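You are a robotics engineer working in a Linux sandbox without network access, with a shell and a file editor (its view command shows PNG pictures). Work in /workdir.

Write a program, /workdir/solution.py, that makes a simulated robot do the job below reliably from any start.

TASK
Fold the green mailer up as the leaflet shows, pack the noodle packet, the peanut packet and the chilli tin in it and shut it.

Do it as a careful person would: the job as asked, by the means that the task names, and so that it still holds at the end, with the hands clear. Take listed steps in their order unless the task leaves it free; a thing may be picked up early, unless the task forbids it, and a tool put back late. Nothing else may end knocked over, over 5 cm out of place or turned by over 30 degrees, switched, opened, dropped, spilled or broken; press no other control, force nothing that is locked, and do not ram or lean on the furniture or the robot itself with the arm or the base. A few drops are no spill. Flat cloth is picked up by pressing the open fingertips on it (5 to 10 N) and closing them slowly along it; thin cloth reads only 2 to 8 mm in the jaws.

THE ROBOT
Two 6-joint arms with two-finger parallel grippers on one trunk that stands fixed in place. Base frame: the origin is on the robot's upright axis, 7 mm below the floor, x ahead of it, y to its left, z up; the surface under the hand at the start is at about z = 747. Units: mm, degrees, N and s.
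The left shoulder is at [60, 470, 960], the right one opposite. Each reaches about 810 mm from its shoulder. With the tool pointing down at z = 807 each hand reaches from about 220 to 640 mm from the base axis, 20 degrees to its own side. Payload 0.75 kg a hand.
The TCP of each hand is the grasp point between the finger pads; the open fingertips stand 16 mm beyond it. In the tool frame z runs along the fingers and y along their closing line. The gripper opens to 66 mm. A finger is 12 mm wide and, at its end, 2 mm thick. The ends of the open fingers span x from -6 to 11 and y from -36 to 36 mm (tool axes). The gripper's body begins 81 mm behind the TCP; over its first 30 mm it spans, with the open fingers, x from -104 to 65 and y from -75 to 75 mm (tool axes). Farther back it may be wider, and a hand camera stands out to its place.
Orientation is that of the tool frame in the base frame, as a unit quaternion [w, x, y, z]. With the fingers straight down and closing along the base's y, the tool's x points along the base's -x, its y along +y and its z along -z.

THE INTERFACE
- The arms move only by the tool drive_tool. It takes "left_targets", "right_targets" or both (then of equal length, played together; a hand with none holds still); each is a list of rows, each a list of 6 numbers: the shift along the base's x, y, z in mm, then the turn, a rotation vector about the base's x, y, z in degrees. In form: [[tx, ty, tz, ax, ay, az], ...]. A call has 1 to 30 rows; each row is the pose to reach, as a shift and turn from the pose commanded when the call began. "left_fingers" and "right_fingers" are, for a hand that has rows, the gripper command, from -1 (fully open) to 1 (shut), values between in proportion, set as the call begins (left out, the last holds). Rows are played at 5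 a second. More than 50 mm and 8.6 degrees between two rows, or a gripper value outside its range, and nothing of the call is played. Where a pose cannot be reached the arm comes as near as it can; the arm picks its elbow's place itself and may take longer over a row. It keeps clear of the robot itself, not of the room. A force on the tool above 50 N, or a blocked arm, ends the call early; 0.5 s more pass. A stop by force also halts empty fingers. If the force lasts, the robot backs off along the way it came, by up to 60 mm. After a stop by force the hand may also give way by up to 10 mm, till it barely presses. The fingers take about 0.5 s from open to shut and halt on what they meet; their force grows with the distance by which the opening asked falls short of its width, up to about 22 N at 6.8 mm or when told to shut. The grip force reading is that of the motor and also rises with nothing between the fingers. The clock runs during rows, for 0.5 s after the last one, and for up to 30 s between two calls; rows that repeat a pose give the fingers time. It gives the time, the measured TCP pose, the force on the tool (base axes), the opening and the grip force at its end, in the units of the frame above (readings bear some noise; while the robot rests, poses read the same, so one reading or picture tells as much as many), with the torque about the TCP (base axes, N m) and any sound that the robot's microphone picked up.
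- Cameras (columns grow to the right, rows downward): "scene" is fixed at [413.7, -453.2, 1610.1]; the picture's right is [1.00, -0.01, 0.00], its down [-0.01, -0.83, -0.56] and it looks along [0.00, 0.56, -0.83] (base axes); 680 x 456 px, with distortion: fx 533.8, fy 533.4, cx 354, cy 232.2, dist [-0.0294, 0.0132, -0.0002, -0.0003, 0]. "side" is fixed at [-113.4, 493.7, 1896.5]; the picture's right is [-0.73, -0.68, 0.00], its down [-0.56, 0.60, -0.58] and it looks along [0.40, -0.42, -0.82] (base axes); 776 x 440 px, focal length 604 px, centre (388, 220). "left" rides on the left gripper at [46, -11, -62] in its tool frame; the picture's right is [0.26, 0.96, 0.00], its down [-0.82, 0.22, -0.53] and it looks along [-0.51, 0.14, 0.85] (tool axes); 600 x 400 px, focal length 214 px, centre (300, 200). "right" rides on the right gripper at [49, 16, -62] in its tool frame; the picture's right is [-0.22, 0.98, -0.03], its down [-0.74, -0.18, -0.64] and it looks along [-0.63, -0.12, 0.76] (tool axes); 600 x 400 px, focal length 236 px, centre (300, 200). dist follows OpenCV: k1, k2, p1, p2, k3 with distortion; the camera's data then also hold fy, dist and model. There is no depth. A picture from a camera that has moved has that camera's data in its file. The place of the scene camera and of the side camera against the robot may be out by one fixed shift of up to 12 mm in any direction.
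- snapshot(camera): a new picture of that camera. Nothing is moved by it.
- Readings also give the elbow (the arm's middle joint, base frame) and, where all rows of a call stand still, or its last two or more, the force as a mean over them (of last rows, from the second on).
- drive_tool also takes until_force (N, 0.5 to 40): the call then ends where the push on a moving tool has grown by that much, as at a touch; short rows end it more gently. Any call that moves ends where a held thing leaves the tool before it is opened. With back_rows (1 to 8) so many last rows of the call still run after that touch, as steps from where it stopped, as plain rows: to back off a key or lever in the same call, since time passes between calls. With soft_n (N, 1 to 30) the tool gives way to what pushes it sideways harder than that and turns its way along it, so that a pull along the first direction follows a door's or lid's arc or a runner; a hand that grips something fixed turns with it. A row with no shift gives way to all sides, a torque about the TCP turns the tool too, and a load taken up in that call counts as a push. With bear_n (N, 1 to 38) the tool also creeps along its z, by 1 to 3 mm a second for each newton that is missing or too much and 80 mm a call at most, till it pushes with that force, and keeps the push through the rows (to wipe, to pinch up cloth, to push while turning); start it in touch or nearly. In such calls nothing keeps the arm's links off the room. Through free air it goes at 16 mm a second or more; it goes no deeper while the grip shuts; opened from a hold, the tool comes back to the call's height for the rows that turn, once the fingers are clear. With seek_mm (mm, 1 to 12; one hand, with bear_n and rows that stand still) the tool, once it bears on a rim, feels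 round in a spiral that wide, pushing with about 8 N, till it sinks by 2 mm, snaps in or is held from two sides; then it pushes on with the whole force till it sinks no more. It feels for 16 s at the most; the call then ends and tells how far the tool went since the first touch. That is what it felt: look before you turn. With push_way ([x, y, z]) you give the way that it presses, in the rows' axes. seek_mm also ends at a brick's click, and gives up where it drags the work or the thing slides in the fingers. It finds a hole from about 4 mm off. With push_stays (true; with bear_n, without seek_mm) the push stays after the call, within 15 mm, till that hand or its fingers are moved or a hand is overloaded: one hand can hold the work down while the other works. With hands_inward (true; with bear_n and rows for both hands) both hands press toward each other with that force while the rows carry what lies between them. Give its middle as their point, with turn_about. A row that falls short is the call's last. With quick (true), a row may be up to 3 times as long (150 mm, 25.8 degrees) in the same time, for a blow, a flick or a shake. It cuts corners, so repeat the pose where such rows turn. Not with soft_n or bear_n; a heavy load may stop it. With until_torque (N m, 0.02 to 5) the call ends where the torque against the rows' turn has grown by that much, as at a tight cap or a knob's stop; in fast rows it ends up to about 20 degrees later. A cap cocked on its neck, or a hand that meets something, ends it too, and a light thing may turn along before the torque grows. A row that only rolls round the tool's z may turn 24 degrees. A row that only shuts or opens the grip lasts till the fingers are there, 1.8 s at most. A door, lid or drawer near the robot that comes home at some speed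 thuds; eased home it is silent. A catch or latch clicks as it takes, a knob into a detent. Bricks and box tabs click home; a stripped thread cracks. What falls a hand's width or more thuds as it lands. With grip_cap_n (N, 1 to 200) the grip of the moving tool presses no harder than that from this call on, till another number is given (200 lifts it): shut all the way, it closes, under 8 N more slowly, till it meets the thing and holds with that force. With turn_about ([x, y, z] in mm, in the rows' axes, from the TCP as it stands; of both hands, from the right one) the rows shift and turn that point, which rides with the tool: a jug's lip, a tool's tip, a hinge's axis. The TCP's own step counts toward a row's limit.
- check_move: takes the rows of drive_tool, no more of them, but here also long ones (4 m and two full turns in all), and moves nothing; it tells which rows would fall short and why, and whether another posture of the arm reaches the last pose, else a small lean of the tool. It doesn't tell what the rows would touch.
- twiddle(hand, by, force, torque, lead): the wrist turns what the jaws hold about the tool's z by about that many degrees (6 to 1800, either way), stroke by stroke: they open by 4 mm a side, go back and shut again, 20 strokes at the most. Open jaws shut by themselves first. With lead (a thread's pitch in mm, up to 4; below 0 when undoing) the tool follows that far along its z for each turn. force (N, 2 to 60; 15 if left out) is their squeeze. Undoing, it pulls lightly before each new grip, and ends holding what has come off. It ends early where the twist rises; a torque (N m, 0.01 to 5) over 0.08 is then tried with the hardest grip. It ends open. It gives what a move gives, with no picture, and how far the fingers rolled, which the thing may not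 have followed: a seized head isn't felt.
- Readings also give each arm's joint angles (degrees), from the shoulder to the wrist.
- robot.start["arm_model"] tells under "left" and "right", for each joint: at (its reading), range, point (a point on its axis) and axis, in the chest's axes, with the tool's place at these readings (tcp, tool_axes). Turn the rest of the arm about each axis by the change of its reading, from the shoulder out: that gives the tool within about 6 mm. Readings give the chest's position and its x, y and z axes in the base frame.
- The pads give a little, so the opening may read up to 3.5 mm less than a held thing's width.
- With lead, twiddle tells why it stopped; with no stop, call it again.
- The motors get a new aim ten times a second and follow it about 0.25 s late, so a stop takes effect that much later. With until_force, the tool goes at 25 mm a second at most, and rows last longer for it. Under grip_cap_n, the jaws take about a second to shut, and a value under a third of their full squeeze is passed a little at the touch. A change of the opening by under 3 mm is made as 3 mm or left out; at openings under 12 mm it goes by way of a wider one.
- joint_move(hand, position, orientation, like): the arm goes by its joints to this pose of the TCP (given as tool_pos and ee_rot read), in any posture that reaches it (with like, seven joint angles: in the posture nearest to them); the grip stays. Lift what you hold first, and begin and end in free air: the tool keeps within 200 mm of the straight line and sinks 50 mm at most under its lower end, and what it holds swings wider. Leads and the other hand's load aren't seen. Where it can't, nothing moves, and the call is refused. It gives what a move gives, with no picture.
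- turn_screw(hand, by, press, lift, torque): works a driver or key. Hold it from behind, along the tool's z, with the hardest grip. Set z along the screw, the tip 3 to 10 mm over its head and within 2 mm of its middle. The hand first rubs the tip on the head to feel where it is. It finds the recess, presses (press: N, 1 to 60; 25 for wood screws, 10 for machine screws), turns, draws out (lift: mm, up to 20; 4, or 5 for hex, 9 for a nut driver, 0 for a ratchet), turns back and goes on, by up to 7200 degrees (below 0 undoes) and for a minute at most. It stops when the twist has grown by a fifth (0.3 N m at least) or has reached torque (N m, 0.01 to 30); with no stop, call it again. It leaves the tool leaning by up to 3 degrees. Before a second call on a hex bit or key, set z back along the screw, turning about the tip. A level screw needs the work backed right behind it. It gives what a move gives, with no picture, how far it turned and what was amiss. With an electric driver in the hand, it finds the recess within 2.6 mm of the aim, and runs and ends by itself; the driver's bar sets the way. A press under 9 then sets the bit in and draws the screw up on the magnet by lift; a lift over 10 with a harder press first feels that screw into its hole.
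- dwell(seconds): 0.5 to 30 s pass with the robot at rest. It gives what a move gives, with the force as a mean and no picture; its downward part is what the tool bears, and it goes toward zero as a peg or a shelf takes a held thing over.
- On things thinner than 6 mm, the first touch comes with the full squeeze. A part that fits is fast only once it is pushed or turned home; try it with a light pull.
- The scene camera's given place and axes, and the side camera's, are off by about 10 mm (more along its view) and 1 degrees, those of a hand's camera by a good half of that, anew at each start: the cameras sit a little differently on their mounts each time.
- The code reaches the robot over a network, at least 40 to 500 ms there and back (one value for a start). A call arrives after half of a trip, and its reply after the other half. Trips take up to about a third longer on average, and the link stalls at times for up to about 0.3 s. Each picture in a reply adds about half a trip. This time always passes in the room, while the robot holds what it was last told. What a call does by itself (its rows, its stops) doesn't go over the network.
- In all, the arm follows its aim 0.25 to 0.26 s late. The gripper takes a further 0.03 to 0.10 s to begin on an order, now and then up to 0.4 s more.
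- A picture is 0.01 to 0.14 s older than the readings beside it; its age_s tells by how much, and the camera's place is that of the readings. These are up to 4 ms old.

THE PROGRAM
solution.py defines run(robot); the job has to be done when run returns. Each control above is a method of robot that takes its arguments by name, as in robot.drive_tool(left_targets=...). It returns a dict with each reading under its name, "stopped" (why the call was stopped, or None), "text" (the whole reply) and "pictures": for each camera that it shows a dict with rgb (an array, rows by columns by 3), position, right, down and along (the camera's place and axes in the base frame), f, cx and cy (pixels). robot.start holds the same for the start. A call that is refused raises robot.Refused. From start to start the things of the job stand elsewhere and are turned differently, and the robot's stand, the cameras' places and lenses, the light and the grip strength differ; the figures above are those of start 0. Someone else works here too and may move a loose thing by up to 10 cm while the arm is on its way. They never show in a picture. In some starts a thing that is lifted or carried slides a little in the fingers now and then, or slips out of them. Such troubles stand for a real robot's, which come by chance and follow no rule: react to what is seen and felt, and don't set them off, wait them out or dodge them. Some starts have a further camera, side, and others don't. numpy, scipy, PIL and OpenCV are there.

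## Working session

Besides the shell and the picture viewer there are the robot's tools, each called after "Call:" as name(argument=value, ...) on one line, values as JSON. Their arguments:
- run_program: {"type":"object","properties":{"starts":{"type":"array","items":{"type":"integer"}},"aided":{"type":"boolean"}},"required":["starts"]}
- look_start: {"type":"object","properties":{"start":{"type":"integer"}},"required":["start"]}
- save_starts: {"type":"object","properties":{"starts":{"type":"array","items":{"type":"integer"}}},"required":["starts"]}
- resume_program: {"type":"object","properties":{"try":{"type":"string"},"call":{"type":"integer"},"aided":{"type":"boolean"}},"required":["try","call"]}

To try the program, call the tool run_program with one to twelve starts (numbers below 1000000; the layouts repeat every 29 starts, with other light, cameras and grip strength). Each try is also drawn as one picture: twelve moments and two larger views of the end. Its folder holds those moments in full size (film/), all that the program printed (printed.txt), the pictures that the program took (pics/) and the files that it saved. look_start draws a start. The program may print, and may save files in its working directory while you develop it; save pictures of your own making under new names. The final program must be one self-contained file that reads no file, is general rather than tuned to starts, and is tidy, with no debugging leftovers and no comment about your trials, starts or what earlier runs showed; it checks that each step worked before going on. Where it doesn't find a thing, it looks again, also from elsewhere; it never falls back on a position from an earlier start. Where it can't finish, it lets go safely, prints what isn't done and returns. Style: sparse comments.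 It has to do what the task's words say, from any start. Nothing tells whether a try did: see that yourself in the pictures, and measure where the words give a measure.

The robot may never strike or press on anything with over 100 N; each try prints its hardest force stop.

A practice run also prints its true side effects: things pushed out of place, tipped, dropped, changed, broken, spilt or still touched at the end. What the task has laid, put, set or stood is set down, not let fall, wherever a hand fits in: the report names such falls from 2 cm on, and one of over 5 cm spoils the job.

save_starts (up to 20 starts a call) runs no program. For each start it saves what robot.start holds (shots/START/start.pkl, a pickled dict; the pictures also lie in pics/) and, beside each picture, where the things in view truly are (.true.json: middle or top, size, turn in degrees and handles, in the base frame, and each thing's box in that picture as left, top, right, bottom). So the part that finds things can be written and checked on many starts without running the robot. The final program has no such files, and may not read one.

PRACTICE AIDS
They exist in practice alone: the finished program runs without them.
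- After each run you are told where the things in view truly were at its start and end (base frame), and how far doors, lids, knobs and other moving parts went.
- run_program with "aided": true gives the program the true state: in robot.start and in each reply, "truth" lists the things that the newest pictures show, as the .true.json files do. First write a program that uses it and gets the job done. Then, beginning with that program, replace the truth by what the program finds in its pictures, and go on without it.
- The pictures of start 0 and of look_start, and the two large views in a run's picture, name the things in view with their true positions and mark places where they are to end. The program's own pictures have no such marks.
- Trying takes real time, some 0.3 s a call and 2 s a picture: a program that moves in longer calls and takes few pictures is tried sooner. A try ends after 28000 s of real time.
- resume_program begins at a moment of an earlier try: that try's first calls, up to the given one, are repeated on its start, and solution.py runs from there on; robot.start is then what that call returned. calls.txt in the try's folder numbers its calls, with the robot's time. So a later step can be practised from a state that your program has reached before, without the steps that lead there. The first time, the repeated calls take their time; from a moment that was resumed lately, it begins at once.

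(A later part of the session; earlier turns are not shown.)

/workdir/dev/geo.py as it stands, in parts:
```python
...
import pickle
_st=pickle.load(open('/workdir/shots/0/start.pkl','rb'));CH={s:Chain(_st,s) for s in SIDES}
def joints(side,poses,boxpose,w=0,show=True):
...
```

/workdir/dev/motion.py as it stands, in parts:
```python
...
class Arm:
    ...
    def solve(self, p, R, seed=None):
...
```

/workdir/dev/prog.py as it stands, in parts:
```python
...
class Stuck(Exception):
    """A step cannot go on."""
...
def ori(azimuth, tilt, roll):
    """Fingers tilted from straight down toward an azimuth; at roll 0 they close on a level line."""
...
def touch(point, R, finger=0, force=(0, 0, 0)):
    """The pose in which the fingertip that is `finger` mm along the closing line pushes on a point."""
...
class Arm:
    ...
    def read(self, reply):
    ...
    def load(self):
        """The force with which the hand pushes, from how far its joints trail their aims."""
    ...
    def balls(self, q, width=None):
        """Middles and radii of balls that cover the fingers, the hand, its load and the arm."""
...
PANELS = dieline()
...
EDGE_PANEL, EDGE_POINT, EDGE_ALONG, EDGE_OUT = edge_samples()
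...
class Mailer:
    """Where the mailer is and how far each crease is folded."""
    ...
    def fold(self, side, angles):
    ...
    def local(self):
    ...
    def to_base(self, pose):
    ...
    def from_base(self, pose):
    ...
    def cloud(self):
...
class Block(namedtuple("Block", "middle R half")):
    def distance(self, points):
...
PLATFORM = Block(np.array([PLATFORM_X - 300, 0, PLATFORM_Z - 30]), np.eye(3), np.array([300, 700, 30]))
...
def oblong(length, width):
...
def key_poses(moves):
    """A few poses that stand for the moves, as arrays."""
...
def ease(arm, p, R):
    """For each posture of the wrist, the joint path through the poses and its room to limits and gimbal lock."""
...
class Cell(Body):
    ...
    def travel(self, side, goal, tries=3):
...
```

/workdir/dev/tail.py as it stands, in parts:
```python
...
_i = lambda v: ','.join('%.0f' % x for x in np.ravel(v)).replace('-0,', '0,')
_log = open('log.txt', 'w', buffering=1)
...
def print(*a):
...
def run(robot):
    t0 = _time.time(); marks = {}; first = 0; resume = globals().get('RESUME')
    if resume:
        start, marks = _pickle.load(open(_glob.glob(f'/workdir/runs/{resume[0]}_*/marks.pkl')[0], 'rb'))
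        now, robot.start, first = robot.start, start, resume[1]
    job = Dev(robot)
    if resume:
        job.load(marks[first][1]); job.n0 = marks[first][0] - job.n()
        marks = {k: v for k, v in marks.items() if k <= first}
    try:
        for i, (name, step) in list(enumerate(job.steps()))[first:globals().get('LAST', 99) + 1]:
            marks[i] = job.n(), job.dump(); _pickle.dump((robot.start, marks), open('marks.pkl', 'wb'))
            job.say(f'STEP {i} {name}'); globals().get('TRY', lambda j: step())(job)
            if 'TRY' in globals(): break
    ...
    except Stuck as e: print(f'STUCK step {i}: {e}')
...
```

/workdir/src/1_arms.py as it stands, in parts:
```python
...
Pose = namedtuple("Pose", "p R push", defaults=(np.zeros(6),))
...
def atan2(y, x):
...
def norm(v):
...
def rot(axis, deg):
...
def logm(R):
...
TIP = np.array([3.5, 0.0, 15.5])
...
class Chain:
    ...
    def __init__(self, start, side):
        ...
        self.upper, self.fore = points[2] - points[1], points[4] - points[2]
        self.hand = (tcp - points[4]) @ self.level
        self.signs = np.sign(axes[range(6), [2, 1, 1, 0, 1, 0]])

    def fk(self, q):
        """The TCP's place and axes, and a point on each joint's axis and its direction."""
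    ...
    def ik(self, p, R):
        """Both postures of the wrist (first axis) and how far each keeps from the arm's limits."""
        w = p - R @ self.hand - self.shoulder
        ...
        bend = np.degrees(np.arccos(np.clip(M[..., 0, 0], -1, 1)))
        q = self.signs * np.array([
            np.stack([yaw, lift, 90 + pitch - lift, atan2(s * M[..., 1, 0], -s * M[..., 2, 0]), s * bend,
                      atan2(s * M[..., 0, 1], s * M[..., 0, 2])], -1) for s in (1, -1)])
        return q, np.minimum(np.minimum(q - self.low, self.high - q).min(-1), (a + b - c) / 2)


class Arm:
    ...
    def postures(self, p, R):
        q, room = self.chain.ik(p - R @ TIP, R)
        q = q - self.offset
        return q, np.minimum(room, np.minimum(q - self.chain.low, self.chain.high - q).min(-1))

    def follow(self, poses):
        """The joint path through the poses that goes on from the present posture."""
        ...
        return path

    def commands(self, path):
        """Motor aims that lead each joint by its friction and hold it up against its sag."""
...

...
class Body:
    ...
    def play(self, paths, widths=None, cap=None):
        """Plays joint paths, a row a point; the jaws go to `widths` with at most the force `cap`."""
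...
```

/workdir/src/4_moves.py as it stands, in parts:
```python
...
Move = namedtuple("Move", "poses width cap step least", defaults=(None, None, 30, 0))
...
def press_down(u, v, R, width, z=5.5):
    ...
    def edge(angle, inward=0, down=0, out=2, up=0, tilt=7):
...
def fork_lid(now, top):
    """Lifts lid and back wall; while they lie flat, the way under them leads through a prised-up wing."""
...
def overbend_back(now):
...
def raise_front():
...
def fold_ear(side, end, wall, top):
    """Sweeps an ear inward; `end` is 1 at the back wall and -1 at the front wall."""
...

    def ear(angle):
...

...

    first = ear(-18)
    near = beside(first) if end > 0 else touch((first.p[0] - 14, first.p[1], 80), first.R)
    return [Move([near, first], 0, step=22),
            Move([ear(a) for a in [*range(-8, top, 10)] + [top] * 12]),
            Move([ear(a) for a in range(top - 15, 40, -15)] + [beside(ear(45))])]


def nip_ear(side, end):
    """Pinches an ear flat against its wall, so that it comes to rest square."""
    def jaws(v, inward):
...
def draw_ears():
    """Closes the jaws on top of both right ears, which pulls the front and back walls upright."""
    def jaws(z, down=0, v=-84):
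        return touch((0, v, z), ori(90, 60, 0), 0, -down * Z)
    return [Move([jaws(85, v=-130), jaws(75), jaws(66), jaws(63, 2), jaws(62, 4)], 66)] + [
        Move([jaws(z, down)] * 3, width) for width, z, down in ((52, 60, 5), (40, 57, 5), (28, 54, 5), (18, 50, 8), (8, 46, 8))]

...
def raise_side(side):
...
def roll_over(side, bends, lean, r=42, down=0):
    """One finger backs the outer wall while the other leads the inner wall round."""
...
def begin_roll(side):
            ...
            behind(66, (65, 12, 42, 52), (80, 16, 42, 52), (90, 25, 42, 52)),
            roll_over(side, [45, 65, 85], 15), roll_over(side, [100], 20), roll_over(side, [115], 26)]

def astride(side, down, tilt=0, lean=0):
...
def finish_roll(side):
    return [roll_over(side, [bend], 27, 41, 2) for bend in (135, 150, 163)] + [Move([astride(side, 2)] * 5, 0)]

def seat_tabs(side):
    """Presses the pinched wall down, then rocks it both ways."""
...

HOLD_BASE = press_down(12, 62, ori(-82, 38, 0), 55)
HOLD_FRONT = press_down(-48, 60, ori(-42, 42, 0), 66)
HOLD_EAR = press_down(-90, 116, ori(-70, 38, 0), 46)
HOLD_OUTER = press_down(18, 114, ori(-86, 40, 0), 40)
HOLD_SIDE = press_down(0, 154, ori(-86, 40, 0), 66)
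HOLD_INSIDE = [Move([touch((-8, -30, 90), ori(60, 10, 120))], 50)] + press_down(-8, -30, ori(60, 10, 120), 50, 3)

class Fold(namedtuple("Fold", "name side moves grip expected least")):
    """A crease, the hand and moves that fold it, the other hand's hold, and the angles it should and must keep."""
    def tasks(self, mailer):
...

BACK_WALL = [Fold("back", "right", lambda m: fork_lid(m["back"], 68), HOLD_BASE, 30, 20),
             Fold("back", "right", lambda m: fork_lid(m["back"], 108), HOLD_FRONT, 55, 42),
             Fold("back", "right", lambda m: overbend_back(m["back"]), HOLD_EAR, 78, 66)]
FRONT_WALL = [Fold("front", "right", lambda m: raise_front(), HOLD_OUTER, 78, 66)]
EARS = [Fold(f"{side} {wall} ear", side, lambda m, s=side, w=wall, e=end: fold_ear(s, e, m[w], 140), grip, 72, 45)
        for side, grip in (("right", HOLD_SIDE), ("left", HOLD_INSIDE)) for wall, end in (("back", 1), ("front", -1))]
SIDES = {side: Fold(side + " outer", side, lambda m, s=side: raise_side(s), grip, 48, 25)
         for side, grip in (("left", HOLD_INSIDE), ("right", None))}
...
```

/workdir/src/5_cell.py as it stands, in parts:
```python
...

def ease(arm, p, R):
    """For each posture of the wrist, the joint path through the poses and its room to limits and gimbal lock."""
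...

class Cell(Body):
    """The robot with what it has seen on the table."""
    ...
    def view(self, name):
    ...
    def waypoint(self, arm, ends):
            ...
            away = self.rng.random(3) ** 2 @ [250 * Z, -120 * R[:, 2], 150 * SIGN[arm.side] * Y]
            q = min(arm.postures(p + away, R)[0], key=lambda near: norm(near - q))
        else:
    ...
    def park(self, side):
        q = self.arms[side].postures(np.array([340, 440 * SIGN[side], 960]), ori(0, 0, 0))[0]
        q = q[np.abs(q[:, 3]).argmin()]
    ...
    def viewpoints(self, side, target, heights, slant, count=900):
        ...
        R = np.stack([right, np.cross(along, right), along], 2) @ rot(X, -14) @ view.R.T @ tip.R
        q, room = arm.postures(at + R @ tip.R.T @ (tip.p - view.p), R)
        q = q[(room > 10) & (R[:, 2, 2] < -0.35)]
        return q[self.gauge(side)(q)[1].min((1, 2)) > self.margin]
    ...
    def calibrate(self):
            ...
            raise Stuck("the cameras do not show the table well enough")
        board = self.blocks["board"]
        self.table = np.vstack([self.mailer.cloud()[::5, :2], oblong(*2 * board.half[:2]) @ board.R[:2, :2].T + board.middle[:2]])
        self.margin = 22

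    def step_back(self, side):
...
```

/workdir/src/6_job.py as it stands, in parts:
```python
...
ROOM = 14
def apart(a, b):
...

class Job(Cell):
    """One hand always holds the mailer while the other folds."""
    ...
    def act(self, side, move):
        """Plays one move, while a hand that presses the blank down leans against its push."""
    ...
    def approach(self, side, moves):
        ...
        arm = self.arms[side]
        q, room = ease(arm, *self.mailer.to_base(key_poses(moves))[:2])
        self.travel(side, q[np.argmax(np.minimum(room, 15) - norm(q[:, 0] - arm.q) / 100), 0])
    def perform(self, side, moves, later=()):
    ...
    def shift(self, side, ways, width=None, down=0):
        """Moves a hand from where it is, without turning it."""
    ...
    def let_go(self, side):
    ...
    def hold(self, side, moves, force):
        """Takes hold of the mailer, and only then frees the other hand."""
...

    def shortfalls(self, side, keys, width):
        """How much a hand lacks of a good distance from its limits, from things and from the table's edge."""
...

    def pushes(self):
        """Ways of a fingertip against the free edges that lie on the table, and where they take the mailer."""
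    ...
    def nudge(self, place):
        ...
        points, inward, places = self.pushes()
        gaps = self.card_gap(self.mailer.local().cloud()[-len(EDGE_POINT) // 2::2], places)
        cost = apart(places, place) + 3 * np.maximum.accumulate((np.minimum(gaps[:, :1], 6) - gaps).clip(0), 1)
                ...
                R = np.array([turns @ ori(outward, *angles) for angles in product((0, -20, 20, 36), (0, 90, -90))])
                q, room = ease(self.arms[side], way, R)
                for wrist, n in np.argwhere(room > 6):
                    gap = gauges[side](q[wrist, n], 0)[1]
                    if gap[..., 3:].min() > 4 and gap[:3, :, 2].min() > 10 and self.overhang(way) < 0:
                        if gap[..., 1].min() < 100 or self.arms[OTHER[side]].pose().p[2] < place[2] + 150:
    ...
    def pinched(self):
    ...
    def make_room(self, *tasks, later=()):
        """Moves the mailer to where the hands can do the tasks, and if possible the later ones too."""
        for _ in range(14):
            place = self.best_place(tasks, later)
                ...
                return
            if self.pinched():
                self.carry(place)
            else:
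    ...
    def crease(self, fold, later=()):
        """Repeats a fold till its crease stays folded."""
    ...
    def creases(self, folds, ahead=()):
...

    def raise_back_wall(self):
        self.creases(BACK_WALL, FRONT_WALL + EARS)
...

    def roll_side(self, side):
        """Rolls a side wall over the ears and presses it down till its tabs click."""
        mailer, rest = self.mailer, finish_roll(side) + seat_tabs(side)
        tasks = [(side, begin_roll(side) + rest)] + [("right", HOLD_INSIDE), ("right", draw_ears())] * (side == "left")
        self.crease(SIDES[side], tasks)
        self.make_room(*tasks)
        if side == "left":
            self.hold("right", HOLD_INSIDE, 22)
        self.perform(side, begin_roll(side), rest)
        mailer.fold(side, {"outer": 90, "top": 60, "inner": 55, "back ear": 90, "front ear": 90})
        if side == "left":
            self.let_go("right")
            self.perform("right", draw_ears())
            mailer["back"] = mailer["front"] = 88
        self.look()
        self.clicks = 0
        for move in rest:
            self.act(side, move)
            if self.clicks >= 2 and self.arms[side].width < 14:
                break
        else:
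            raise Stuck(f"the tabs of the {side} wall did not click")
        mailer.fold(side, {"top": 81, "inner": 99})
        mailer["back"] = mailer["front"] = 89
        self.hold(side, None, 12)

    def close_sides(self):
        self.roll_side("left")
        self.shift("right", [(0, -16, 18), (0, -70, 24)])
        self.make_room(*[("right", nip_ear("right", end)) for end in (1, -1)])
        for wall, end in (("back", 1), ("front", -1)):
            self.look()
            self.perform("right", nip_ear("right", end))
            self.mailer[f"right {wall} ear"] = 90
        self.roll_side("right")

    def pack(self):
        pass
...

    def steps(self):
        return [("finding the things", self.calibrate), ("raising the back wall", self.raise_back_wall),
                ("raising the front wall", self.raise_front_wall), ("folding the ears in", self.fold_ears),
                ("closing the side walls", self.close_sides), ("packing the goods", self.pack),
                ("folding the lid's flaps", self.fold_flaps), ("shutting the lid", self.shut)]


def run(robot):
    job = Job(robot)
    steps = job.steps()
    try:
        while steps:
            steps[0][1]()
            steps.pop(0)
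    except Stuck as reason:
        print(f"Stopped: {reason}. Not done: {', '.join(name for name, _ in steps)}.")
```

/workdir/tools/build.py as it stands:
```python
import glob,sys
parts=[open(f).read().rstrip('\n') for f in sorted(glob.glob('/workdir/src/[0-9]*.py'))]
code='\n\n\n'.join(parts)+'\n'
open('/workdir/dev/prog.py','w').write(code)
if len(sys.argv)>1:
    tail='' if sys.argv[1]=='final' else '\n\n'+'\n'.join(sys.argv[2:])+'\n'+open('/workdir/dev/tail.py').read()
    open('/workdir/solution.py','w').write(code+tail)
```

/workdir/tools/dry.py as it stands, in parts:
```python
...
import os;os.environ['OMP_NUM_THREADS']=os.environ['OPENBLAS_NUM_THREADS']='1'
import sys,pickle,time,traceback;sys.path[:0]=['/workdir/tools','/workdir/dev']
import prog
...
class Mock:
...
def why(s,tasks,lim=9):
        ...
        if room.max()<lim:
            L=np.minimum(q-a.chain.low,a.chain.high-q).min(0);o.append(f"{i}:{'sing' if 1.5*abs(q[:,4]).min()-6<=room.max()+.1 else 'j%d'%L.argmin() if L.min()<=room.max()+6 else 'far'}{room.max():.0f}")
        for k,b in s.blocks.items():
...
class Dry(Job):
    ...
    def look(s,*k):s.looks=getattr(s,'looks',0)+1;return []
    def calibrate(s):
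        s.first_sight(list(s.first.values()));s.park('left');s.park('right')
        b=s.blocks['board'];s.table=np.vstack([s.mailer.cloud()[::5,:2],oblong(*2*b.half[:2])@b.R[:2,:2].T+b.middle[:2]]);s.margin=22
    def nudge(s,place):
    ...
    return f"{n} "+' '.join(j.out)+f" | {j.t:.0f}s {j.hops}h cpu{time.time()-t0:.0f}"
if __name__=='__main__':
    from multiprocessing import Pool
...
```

```bash
cd /workdir && python3 - <<'EOF'
s=open('src/4_moves.py').read()
s=s.replace("first = ear(-18)","first = ear(-30)").replace("[*range(-8, top, 10)]","[*range(-18, top, 10)]")
s=s.replace('''            roll_over(side, [45, 65, 85], 15), roll_over(side, [100], 20), roll_over(side, [115], 26)]''','''            roll_over(side, [45, 65, 80], 15)]''')
s=s.replace('''    return [roll_over(side, [bend], 27, 41, 2) for bend in (135, 150, 163)] + [Move([astride(side, 2)] * 5, 0)]''','''    return [roll_over(side, [100], 20), roll_over(side, [115], 26),
            *[roll_over(side, [bend], 27, 41, 2) for bend in (135, 150, 163)], Move([astride(side, 2)] * 5, 0)]''')
s=s.replace('''HOLD_INSIDE = [Move([touch((-8, -30, 90), ori(60, 10, 120))], 50)] + press_down(-8, -30, ori(60, 10, 120), 50, 3)''','''HOLD_INSIDE = [Move([touch((-10, -42, 90), ori(60, 14, 120))], 32)] + press_down(-8, -42, ori(60, 14, 120), 32)''')
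s=s.replace('''    def jaws(z, down=0, v=-84):
        return touch((0, v, z), ori(90, 60, 0), 0, -down * Z)
    return [Move([jaws(85, v=-130), jaws(75), jaws(66), jaws(63, 2), jaws(62, 4)], 66)] + [
        Move([jaws(z, down)] * 3, width) for width, z, down in ((52, 60, 5), (40, 57, 5), (28, 54, 5), (18, 50, 8), (8, 46, 8))]''','''    def jaws(z, down=0, v=-82):
        return touch((0, v, z), ori(90, 64, 0), 0, -down * Z)
    return [Move([jaws(85, v=-130), jaws(75), jaws(66), jaws(64, 2), jaws(64, 5)], 66)] + [
        Move([jaws(z, down)] * 3, width) for width, z, down in ((54, 62, 6), (42, 59, 7), (31, 55, 8), (22, 51, 10), (14, 49, 10))]''')
open('src/4_moves.py','w').write(s)
s=open('src/6_job.py').read()
a=s.index('    def raise_back_wall');b=s.index('    def pack')
s=s[:a]+'''    def roll_side(self, side):
        """Rolls a side wall over the ears and presses it down till its tabs click."""
        mailer, rest = self.mailer, finish_roll(side) + seat_tabs(side)
        self.make_room((side, begin_roll(side) + rest), *[("right", HOLD_INSIDE), ("right", draw_ears())] * (side == "left"))
        if side == "left":
            self.hold("right", HOLD_INSIDE, 22)
        self.perform(side, begin_roll(side), rest)
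        mailer.fold(side, {"outer": 90, "top": 42, "inner": 36, "back ear": 92, "front ear": 92})
        if side == "left":
            self.let_go("right")
            self.perform("right", draw_ears())
            mailer["back"] = mailer["front"] = 88
        self.look()
        self.clicks = 0
        for move in rest:
            self.act(side, move)
            if self.clicks >= 2 and self.arms[side].width < 14:
                break
        else:
            raise Stuck(f"the tabs of the {side} wall did not click")
        mailer.fold(side, {"top": 81, "inner": 99, "back ear": 90, "front ear": 90})
        mailer["back"] = mailer["front"] = 89
        if side == "left":
            self.shift("right", [(0, -16, 18), (0, -70, 24)])
        self.hold(side, None, 12)

    def square_ears(self):
        self.make_room(*[("right", nip_ear("right", end)) for end in (1, -1)], later=SIDES["right"].tasks(self.mailer))
        for wall, end in (("back", 1), ("front", -1)):
            self.perform("right", nip_ear("right", end))
            self.mailer[f"right {wall} ear"] = 90
            self.look()

'''+s[b:]
a=s.index('    def steps');b=s.index('def run(')
s=s[:a]+'''    def steps(self):
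        return [("finding the things", self.calibrate),
                ("raising the back wall", lambda: self.creases(BACK_WALL, FRONT_WALL + EARS)),
                ("raising the front wall", lambda: self.creases(FRONT_WALL, EARS)),
                ("folding the ears in", lambda: self.creases(EARS, [SIDES["left"]])),
                ("raising the left side", lambda: self.crease(SIDES["left"])),
                ("locking the left side", lambda: self.roll_side("left")),
                ("squaring the right ears", self.square_ears),
                ("raising the right side", lambda: self.crease(SIDES["right"])),
                ("locking the right side", lambda: self.roll_side("right")),
                ("packing the goods", self.pack),
                ("folding the lid's flaps", self.fold_flaps),
                ("shutting the lid", self.shut)]


'''+s[b:]
open('src/6_job.py','w').write(s)
EOF
python3 tools/build.py; cat > tools/map.py <<'EOF'
"""joint room of each move over places (no obstacles but the platform)"""
import sys;sys.path[:0]=['/workdir/tools']
from dry import *
j=Dry(Mock(pickle.load(open('/workdir/shots/0/start.pkl','rb'))));j.mailer=Mailer([0,0,748,0])
def cell(h,keys,w,place):
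    a=j.arms[h];q,r=ease(a,*Mailer(place).to_base(keys)[:2]);q=q[r.argmax()];m,rr=a.balls(q,w);g=(PLATFORM.distance(m)-rr).min();L=np.minimum(q-a.chain.low,a.chain.high-q).min(0);r=r.max()
    return '.   ' if min(g,r)>=10 else f'p{max(g,-9):<3.0f}' if g<r else f"{'s' if 1.5*abs(q[:,4]).min()-6<=r+.1 else 'abcdef'[L.argmin()] if L.min()<=r+1 else 'x'}{max(r,-9):<3.0f}"
def show(name,h,mv,xs=(340,420),ys=(-60,-120,-180,-240),yaws=(-20,0,20,40)):
    k=key_poses(mv);print(f'{name:7s}'+'|'.join(''.join(cell(h,k,mv[0].width,[x,y,748,yaw]) for y in ys).replace('   ',' ') for x in xs for yaw in yaws))
if __name__=='__main__':
    for n,h,mv in [('base','left',HOLD_BASE),('hfront','left',HOLD_FRONT),('hear','left',HOLD_EAR),('houter','left',HOLD_OUTER),('Lbe','left',fold_ear('left',1,76,140)),('Lfe','left',fold_ear('left',-1,76,140)),('Lraise','left',raise_side('left')),('Lbegin','left',begin_roll('left')),('Lfin','left',finish_roll('left')+seat_tabs('left')),
      ('fork1','right',fork_lid(0,68)),('fork2','right',fork_lid(30,108)),('poke','right',overbend_back(52)),('front','right',raise_front()),('Rbe','right',fold_ear('right',1,76,140)),('Rfe','right',fold_ear('right',-1,76,140)),('inside','right',HOLD_INSIDE),('draw','right',draw_ears())]:show(n,h,mv)
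EOF
python3 tools/map.py
```

```text
base   . . b5  b-9 |. . . b2  |s-4 s6  . b7  |p9  p9  p9  b2  |. b3  b-9 x-9 |. . b4  b-9 |s9  . . b-9 |. . . b-9 
hfront s4  x-9 s6  . |p-9 p-9 p-9 p-9 |p-9 p-9 p-9 p-9 |p-9 p-9 p-9 x-9 |s5  s4  . b4  |. . . b-2 |. . b3  x-9 |. b1  x-9 x-9 
hear   . . . . |p-9 p-9 p-9 p-9 |p-9 p-9 p-9 p-9 |p-9 p-9 p-9 p-9 |. . . . |. s6  s10 . |p-3 p-3 p-3 p-3 |p-9 p-9 p-9 p-9 
houter . . b9  b-9 |. . . . |s8  s-0 s1  . |p-9 p-9 p-9 p-9 |. b5  b-9 x-9 |. . . b0  |. s10 . . |s6  . . . 
Lbe    . b1  b-9 x-9 |. s8  s5  b5  |. . x2  x-9 |p-9 p-9 p-9 p-9 |b-9 x-9 x-9 x-9 |. . b1  b-9 |s7  x-9 x-9 x-9 |. . s3  b-8 
Lfe    . . . b-2 |p-1 p-1 p-1 p-1 |p-9 p-9 p-9 p-9 |p-9 p-9 p-9 p-9 |. b10 b-4 x-9 |. . . b-1 |. s7  s4  s5  |p-9 p-9 p-9 p-9 
Lraise . . . b-7 |. . . . |s6  s8  . . |p-9 p-9 p-9 p-9 |. b9  x-9 x-9 |. . . b-7 |. . . . |s7  . . x2  
Lbegin . . . b5  |x6  x-9 x-9 x7  |p-9 p-9 p-9 p-9 |p-9 p-9 p-9 p-9 |. . b2  x-9 |. . . b7  |x-9 x-9 x-9 x-9 |p-9 p-9 p-9 p-9 
Lfin   . . b6  x-9 |x-9 x-9 b1  x-9 |. . x-9 x-9 |p-7 p-7 x-9 x-9 |. . b-9 x-9 |s4  . x-9 x-9 |s2  b2  x-9 x-9 |. x-9 x-9 x-9 
fork1  . . . . |. . . . |b-7 b9  . . |x-9 b-9 b-9 b-6 |. . . . |b-7 b5  . . |x-9 x-9 x-9 b-8 |x-9 x-9 x-9 x-9 
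fork2  . . . . |. . . . |. . . . |b-9 b-9 b-5 b-2 |. . . . |. . . . |b-7 b-1 b0  b-1 |x-9 x-9 x-9 x-9 
poke   . . . . |b3  b7  b9  b7  |x-9 x-9 b-9 b-9 |x-9 x-9 x-9 x-9 |. . . . |x-9 b-9 b-9 b-9 |x-9 x-9 x-9 x-9 |x-9 x-9 x-9 x-9 
front  p6  p6  p6  p6  |p1  p1  p1  p1  |p-6 p-6 p-6 p-6 |p5  p5  p5  s4  |. . . . |. . . . |. . . . |. . . . 
Rbe    . . . . |. . . . |. . . . |b-3 b4  b8  b10 |. . . . |. . . . |b6  b9  . . |x-9 x-9 x-9 b-9 
Rfe    p-9 p-9 p-9 p-9 |p-1 p-1 p-1 p-1 |. . . . |. . . . |. . . . |. . . . |. . . . |b9  . . . 
inside . . . . |. . . d7  |. d8  . . |d10 . . . |. . . . |. . . d8  |f8  d8  . . |d9  . . . 
draw   . . . . |. . . . |. . . . |. . . . |. . . . |. . . . |. . . . |b1  b6  b8  b9  
```

```bash
cd /workdir && python3 - <<'EOF'
s=open('src/1_arms.py').read()
a=s.index('    def follow(');b=s.index('    def commands(')
s=s[:a]+'''    def solve(self, pose, near):
        """The posture for a pose; at gimbal lock or a joint's limit the hand's direction gives way a little."""
        q, stiff, rest = near, np.full(6, 0.05), near
        for _ in range(6):
            p, R, points, axes = self.chain.fk(q + self.offset)
            tip, inside = p + R @ TIP, q.clip(self.chain.low + 1.5, self.chain.high - 1.5)
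            stiff, rest = np.where(q == inside, stiff, 30), np.where(q == inside, rest, inside)
            J = np.vstack([np.radians(np.cross(axes, tip - points)).T, axes.T, np.diag(stiff)])
            error = np.r_[pose.p - tip, logm(pose.R @ R.T), stiff * (rest - q)]
            q = q + np.linalg.lstsq(J, error, rcond=None)[0].clip(-15, 15)
        if norm(error[:6]) > 7:
            raise Stuck(f"the {self.side} hand does not reach {np.round(pose.p)}")
        return q

    def follow(self, poses):
        """The joint path through the poses that goes on from the present posture."""
        path = [(self.q_aim, self.push)]
        for pose in poses:
            path.append((self.solve(pose, path[-1][0]), pose.push))
        return path[1:]

'''+s[b:]
open('src/1_arms.py','w').write(s)
EOF
cat > /tmp/try.py <<'EOF'
RESUME=('099',4)
def TRY(j):
    j.crease(SIDES['left'])
    a=j.arms['left'];p=np.array([450,120,900.]);az=atan2(*(p-a.chain.shoulder)[1::-1])
    for d in(0,3,7,12):
        P=[Pose(p,rot(rot(Z,az)@X,d)@ori(az,t,90)) for t in np.r_[30:90:4.]]
        q=a.postures(*P[0][:2])[0];j.travel('left',q[np.abs(q[:,3]).argmin()]);o=f'RES {d}'
        for part in(P[:6],P[6:9],P[9:12],P[12:]):
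            j.play({'left':a.follow(part)});o+=f" [{_i(a.q_aim[3:])} d{_i((a.q-a.q_aim)[3:5])} e{norm(a.pose().p-part[-1].p):.0f}]"
        _log.write(o+'\n');a.rest() if abs(a.q-a.q_aim).max()>20 else 0
    j.make_room=lambda *a,**k:None
    j.roll_side('left');del j.make_room
EOF
python3 tools/build.py dev "$(cat /tmp/try.py)"
```

```text
(no output)
```

Call:
resume_program(try="099_start12", call=232, aided=true)

```text
start 12: the program ran to its end; ended at 399 s after 37 calls; force stops 0; side effects: kit box is still touched; picture: runs/100_start12/film.png
truly, at the start (base frame, mm): green mailer middle [331.0, -129.0, 747.0], turned -90.0 degrees; noodle packet middle [297.0, 224.0, 764.0], turned 72.0 degrees; green mailer inside top [335.0, -129.0, 749.0], turned -90.0 degrees; peanut packet middle [385.0, 182.0, 763.0], turned -5.0 degrees; chilli tin middle [452.0, 210.0, 763.0], turned -78.0 degrees; green mailer front wall middle [243.0, -129.0, 747.0], turned to 0.0 degrees (shut 90.0, open 0.0); green mailer back wall middle [419.0, -128.0, 747.0], turned to -0.0 degrees (shut 90.0, open 0.0); small goods board middle [379.0, 206.0, 750.0], turned -99.0 degrees; green mailer left outer wall middle [330.0, -4.0, 747.0], turned to -0.0 degrees (shut 90.0, open 0.0); green mailer left front ear middle [244.0, -14.0, 747.0], turned to -0.0 degrees (shut 90.0, open 0.0); green mailer left back ear middle [417.0, -13.0, 747.0], turned to 0.0 degrees (shut 90.0, open 0.0); green mailer left wall top middle [330.0, 31.0, 747.0], turned to 0.0 degrees (shut 90.0, open 0.0); green mailer right outer wall middle [331.0, -254.0, 747.0], turned to -0.0 degrees (shut 90.0, open 0.0); green mailer right front ear middle [245.0, -244.0, 747.0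], turned to -0.0 degrees (shut 90.0, open 0.0); green mailer right back ear middle [418.0, -243.0, 747.0], turned to 0.0 degrees (shut 90.0, open 0.0); green mailer left inner wall middle [330.0, 66.0, 747.0], turned to 0.0 degrees (shut 90.0, open 0.0)
truly, at the end (base frame, mm): green mailer middle [365.0, -183.0, 747.0], turned -92.0 degrees; noodle packet middle [297.0, 224.0, 764.0], turned 72.0 degrees; green mailer inside top [369.0, -183.0, 749.0], turned -92.0 degrees; peanut packet middle [385.0, 182.0, 763.0], turned -5.0 degrees; chilli tin middle [452.0, 210.0, 763.0], turned -78.0 degrees; green mailer right front ear middle [316.0, -279.0, 784.0], turned to 72.7 degrees (shut 90.0, open 0.0); green mailer front wall middle [297.0, -181.0, 777.0], turned to 68.4 degrees (shut 90.0, open 0.0); green mailer right back ear middle [406.0, -281.0, 784.0], turned to 75.4 degrees (shut 90.0, open 0.0); green mailer right outer wall middle [360.0, -308.0, 748.0], turned to 0.0 degrees (shut 90.0, open 0.0); green mailer back wall middle [432.0, -185.0, 777.0], turned to 69.0 degrees (shut 90.0, open 0.0); green mailer left front ear middle [323.0, -83.0, 784.0], turned to 71.3 degrees (shut 90.0, open 0.0); green mailer lid middle [463.0, -187.0, 858.0], turned to 0.5 degrees (shut 90.0, open 0.0); green mailer right inner wall middle [358.0, -377.0, 748.0], turned to 0.0 degrees (shut 90.0, open 0.0); green mailer right lid wing middle [457.0, -292.0, 859.0], turned to 6.5 degrees (shut 90.0, open 0.0); green mailer left back ear middle [413.0, -88.0, 784.0], turned to 74.0 degrees (shut 90.0, open 0.0); green mailer left outer wall middle [369.0, -67.0, 770.0], turned to 45.3 degrees (shut 90.0, open 0.0)
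truly, parts that move: green mailer front wall turns from 90 (shut) to 0 (open) degrees: 0 at the start, 0 to 141.6 on the way, 68.4 at the end; green mailer back wall turns from 90 (shut) to 0 (open) degrees: -0 at the start, -0 to 80 on the way, 69 at the end; green mailer left outer wall turns from 90 (shut) to 0 (open) degrees: -0 at the start, -0 to 92.1 on the way, 45.3 at the end; green mailer left front ear turns from 90 (shut) to 0 (open) degrees: -0 at the start, -17.9 to 129.5 on the way, 71.3 at the end; green mailer left back ear turns from 90 (shut) to 0 (open) degrees: 0 at the start, -9.7 to 134.7 on the way, 74 at the end; green mailer left wall top turns from 90 (shut) to 0 (open) degrees: 0 at the start, -0.1 to 11 on the way, 1.4 at the end; green mailer right outer wall turns from 90 (shut) to 0 (open) degrees: -0 at the start, -0 to 0.8 on the way, 0 at the end; green mailer right front ear turns from 90 (shut) to 0 (open) degrees: -0 at the start, -10.8 to 133.5 on the way, 72.7 at the end
STUCK step 4: the left hand does not reach [450. 120. 900.]
marks 0:0 1:48 2:115 3:144 4:232 sim 399 real 96
```

```bash
cd /workdir && grep RES runs/100*/log.txt; python3 tools/log.py 100 266 400 1 | grep -v RES | cut -c1-150
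```

```text
RES 0 [1,-1,86 d3,0 e1] [-3,-22,90 d1,-0 e1] [-2,-43,89 d0,0 e1] [-2,-64,89 d0,-0 e2]
RES 3 [-19,0,104 d4,0 e2] [4,-22,82 d-1,-0 e0] [0,-43,85 d0,-0 e1] [-1,-64,85 d0,0 e3]
100_start12 268 PRINT STUCK step 4: the left hand does not reach [450. 120. 900.]
268 PRINT marks 0:0 1:48 2:115 3:144 4:232 sim 399 real 96
```

```bash
cd /workdir && python3 - <<'EOF'
s=open('src/1_arms.py').read()
s=s.replace("if norm(error[:6]) > 7:","if norm(error[:6]) > 9:")
s=s.replace('''"""Both postures of the wrist (first axis) and how far each keeps from the arm's limits."""''','''"""Both postures of the wrist, along the first axis."""''')
s=s.replace('''        q = self.signs * np.array([''','''        return self.signs * np.array([''').replace('''        return q, np.minimum(np.minimum(q - self.low, self.high - q).min(-1), (a + b - c) / 2)
''','')
s=s.replace("np.stack([yaw, lift, 90 + pitch - lift,","np.stack([yaw, lift, 90 + pitch - lift,")
s=s.replace('''        q, room = self.chain.ik(p - R @ TIP, R)
        q = q - self.offset
        return q, np.minimum(room, np.minimum(q - self.chain.low, self.chain.high - q).min(-1))
''','''        return self.chain.ik(p - R @ TIP, R) - self.offset

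    def ease(self, p, R):
        """For each posture of the wrist, the joint path through the poses and its room to the joints' limits."""
        q = np.unwrap(self.postures(p, R), period=360, axis=-2)
        room = np.minimum(q - self.chain.low, self.chain.high - q).min(-2)
        rolls = np.maximum(room[..., [3, 5]].min(-1), (12 - 1.5 * np.abs(q[..., 4]).min(-1)).clip(-10))
        reach = self.chain.length - norm(p - R @ (TIP + self.chain.hand) - self.chain.shoulder).max(-1)
        return q, np.minimum(np.minimum(rolls, reach / 2), room[..., [0, 1, 2, 4]].min(-1))
''')
s=s.replace('''        self.hand = (tcp''','''        self.length = norm(self.upper) + norm(self.fore)
        self.hand = (tcp''')
open('src/1_arms.py','w').write(s)

s=open('src/5_cell.py').read()
a=s.index('def ease(');b=s.index('class Cell')
s=s[:a]+s[b:]
s=s.replace("arm.postures(p + away, R)[0]","arm.postures(p + away, R)").replace("ori(0, 0, 0))[0]","ori(0, 0, 0))")
s=s.replace('''        q, room = arm.postures(at + R @ tip.R.T @ (tip.p - view.p), R)
        q = q[(room > 10) & (R[:, 2, 2] < -0.35)]''','''        q, room = arm.ease((at + R @ tip.R.T @ (tip.p - view.p))[:, None], R[:, None])
        q = q[(room > 12) & (R[:, 2, 2] < -0.35), 0]''')
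s=s.replace('''        board = self.blocks["board"]
        self.table = np.vstack([self.mailer.cloud()[::5, :2], oblong(*2 * board.half[:2]) @ board.R[:2, :2].T + board.middle[:2]])
        self.margin = 22
''','''        self.survey()

    def survey(self):
        """Notes how near the table surely comes, from what lies on it."""
        board, y = self.blocks["board"], np.arange(-900, 901, 30)
        lying = np.vstack([self.mailer.cloud()[:, :2], oblong(*2 * board.half[:2]) @ board.R[:2, :2].T + board.middle[:2]])
        self.table = y, (lying[:, :1] + 0.1 * np.abs(lying[:, 1:] - y)).min(0) - 5
        self.margin = 22

    def overhang(self, points):
        return np.interp(points[..., 1], *self.table) - points[..., 0]
''')
open('src/5_cell.py','w').write(s)

s=open('src/6_job.py').read()
s=s.replace("ease(arm, *self","arm.ease(*self").replace("ease(self.arms[side], way, R)","self.arms[side].ease(way, R)").replace("self.overhang(way) < 0","self.overhang(way).max() < 0")
a=s.index('    def shortfalls(');b=s.index('    def pushes(')
s=s[:a]+'''    def strain(self, places, side, keys, width):
        """By place of the mailer, how much a hand lacks of room to its limits, to things and to the table's edge."""
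        arm = self.arms[side]
        q, room = arm.ease(placed(keys.p, places), rot(Z, places[..., 3:]) @ keys.R)
        middles, radii = arm.balls(q[0], width)
        gaps = [room.max(0)] + [(block.distance(middles) - radii).min((-1, -2)) for block in self.blocks.values()]
        over = np.where(middles[..., 2] < self.mailer["z"] + 10, self.overhang(middles), 0).max((-1, -2))
        return np.sum(np.clip([*(ROOM - np.array(gaps)), over], 0, None) ** 4, 0)

    def card_gap(self, places):
        edges = placed(self.mailer.local().cloud()[-len(EDGE_POINT) // 2::2], places)
        return np.min([block.distance(edges).min(-1) for block in self.blocks.values()], 0)

    def hardship(self, places, tasks):
        over = self.overhang(placed(PANELS["base"].outline, places)).max(-1)
        own = np.sum(np.clip([over, 1.5 * (10 - self.card_gap(places))], 0, None) ** 4, 0)
        return np.sqrt(own + sum(self.strain(places, *task) for task in tasks)) / 10

    def best_place(self, tasks, later):
        """The place for the mailer that leaves the hands most room."""
        now = self.mailer.state[:4]

        def cost(places):
            total = self.hardship(places, tasks) + apart(places, now) / 150
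            if self.pinched():
                p, R, _ = self.mailer.from_base(self.arms[self.holder].pose())
                way = np.linspace(now, places, 5)[1:]
                total += np.sqrt(self.strain(way, self.holder, Pose(p[None], R[None]), 9)).mean(0) / 20
                total += (5 - self.card_gap(way).min(0)).clip(0)
            return total + sum(np.minimum(self.strain(places, *task) ** 0.25, 30) for task in later) / 6

        best, costs = now[None], cost(now[None])
        for count, spread in ((300, 100), (200, 40), (150, 16), (100, 6)):
            places = self.rng.choice(best, count) + self.rng.normal(size=(count, 4)) * [0.8, 0.8, 0, 0.3] * spread
            places, costs = np.vstack([best, places]), np.r_[costs, cost(places)]
            best, costs = places[np.argsort(costs)[:6]], np.sort(costs)[:6]
        return best[0]

'''+s[b:]
s=s.replace("self.card_gap(self.mailer.local().cloud()[-len(EDGE_POINT) // 2::2], places)","self.card_gap(places)")
a=s.index('        for _ in range(14):');b=s.index('            if self.pinched():\n                self.carry')
s=s[:a]+'''        tasks, later = ([(side, key_poses(moves), moves[0].width) for side, moves in part] for part in (tasks, later))
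        now = self.mailer.state[:4]
        if self.hardship(now, tasks) < 4:
            return
        place = self.best_place(tasks, later)
        for count in range(12):
            if self.hardship(now, tasks) < self.hardship(place, tasks) + 3 + count / 2 or apart(now, place) < 5:
                return
'''+s[b:]
s=s.replace('''class Job(Cell):''','''def placed(points, places):
    return points @ rot(Z, -places[..., 3]) + places[..., None, :3]


class Job(Cell):''')
open('src/6_job.py','w').write(s)

s=open('src/4_moves.py').read()
a=s.index('HOLD_BASE =');b=s.index('HOLD_INSIDE =')
s=s[:a]+'''HOLD_BASE = press_down(-22, 66, ori(-82, 38, 0), 52)
HOLD_OUTER = press_down(18, 114, ori(-86, 40, 0), 40)
HOLD_INNER = press_down(0, 184, ori(-86, 20, 0), 66)
'''+s[b:]
a=s.index('BACK_WALL =');b=s.index('FRONT_WALL =')
s=s[:a]+'''BACK_WALL = [Fold("back", "right", lambda m: fork_lid(m["back"], 90), HOLD_BASE, 44, 34),
             Fold("back", "right", lambda m: overbend_back(m["back"]), HOLD_INNER, 78, 70)]
'''+s[b:]
s=s.replace('("right", HOLD_SIDE)','("right", HOLD_OUTER)')
open('src/4_moves.py','w').write(s)
for f in('tools/dry.py','tools/map.py'):
    s=open(f).read().replace("ease(a,*","a.ease(*").replace("'sing' if 1.5*abs(q[:,4]).min()-6<=room.max()+.1 else ","")
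    a=s.find("        b=s.blocks['board']")
    if a>0:s=s[:a]+"        s.survey()\n"+s[s.index('\n',a)+1:]
    open(f,'w').write(s)
s=open('dev/tail.py').read()
s=s.replace("        marks = {k: v","        if not isinstance(job.table, tuple): job.table = (np.array([-900, 900]), np.full(2, job.table[:, 0].min() - 5))\n        marks = {k: v")
open('dev/tail.py','w').write(s)
EOF
python3 tools/build.py dev "RESUME=('096',1)"; time python3 tools/dry.py 12 4 5 8 | cut -c1-400
```

```text
12 - 1>371,-130,-17 - - 2>379,-176,2 - - - 3.1>450,-53,-9(0:boar-7) - - -(0:j33) 0>442,-55,0 - - - 0>410,-78,-16 | 528s 84h cpu28
4 3>292,-234,-5 - 0.1>292,-234,-5(0:plat-38) - 0.1>292,-234,-5(0:plat-47) 4>306,-289,14(0:j11 0:plat3 0:boar4) 1.1>356,-262,36(0:j10 0:plat-54) 2.1>363,-243,40(0:plat-5) 2.1>304,-138,17(0:plat-38) - - - - 0>352,-138,4 - - - | 590s 98h cpu68
5 2>337,-242,3 1.1>329,-216,-0 1>371,-216,22 - - 2>353,-236,28 5>438,-203,31 - 2.1>379,-136,4(0:boar-6) - - - - - - - - | 576s 96h cpu32
8 4>375,-258,5(1:j1-3) 0.1>375,-258,5(0:j1-17) <folding the back: the right hand does not reach [ 525. -416.  802.]> STUCK raising the back wall: the right hand does not reach [ 525. -430.  816.] | 91s 17h cpu6
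real	1m9.552s
user	2m13.096s
sys	0m1.330s
```

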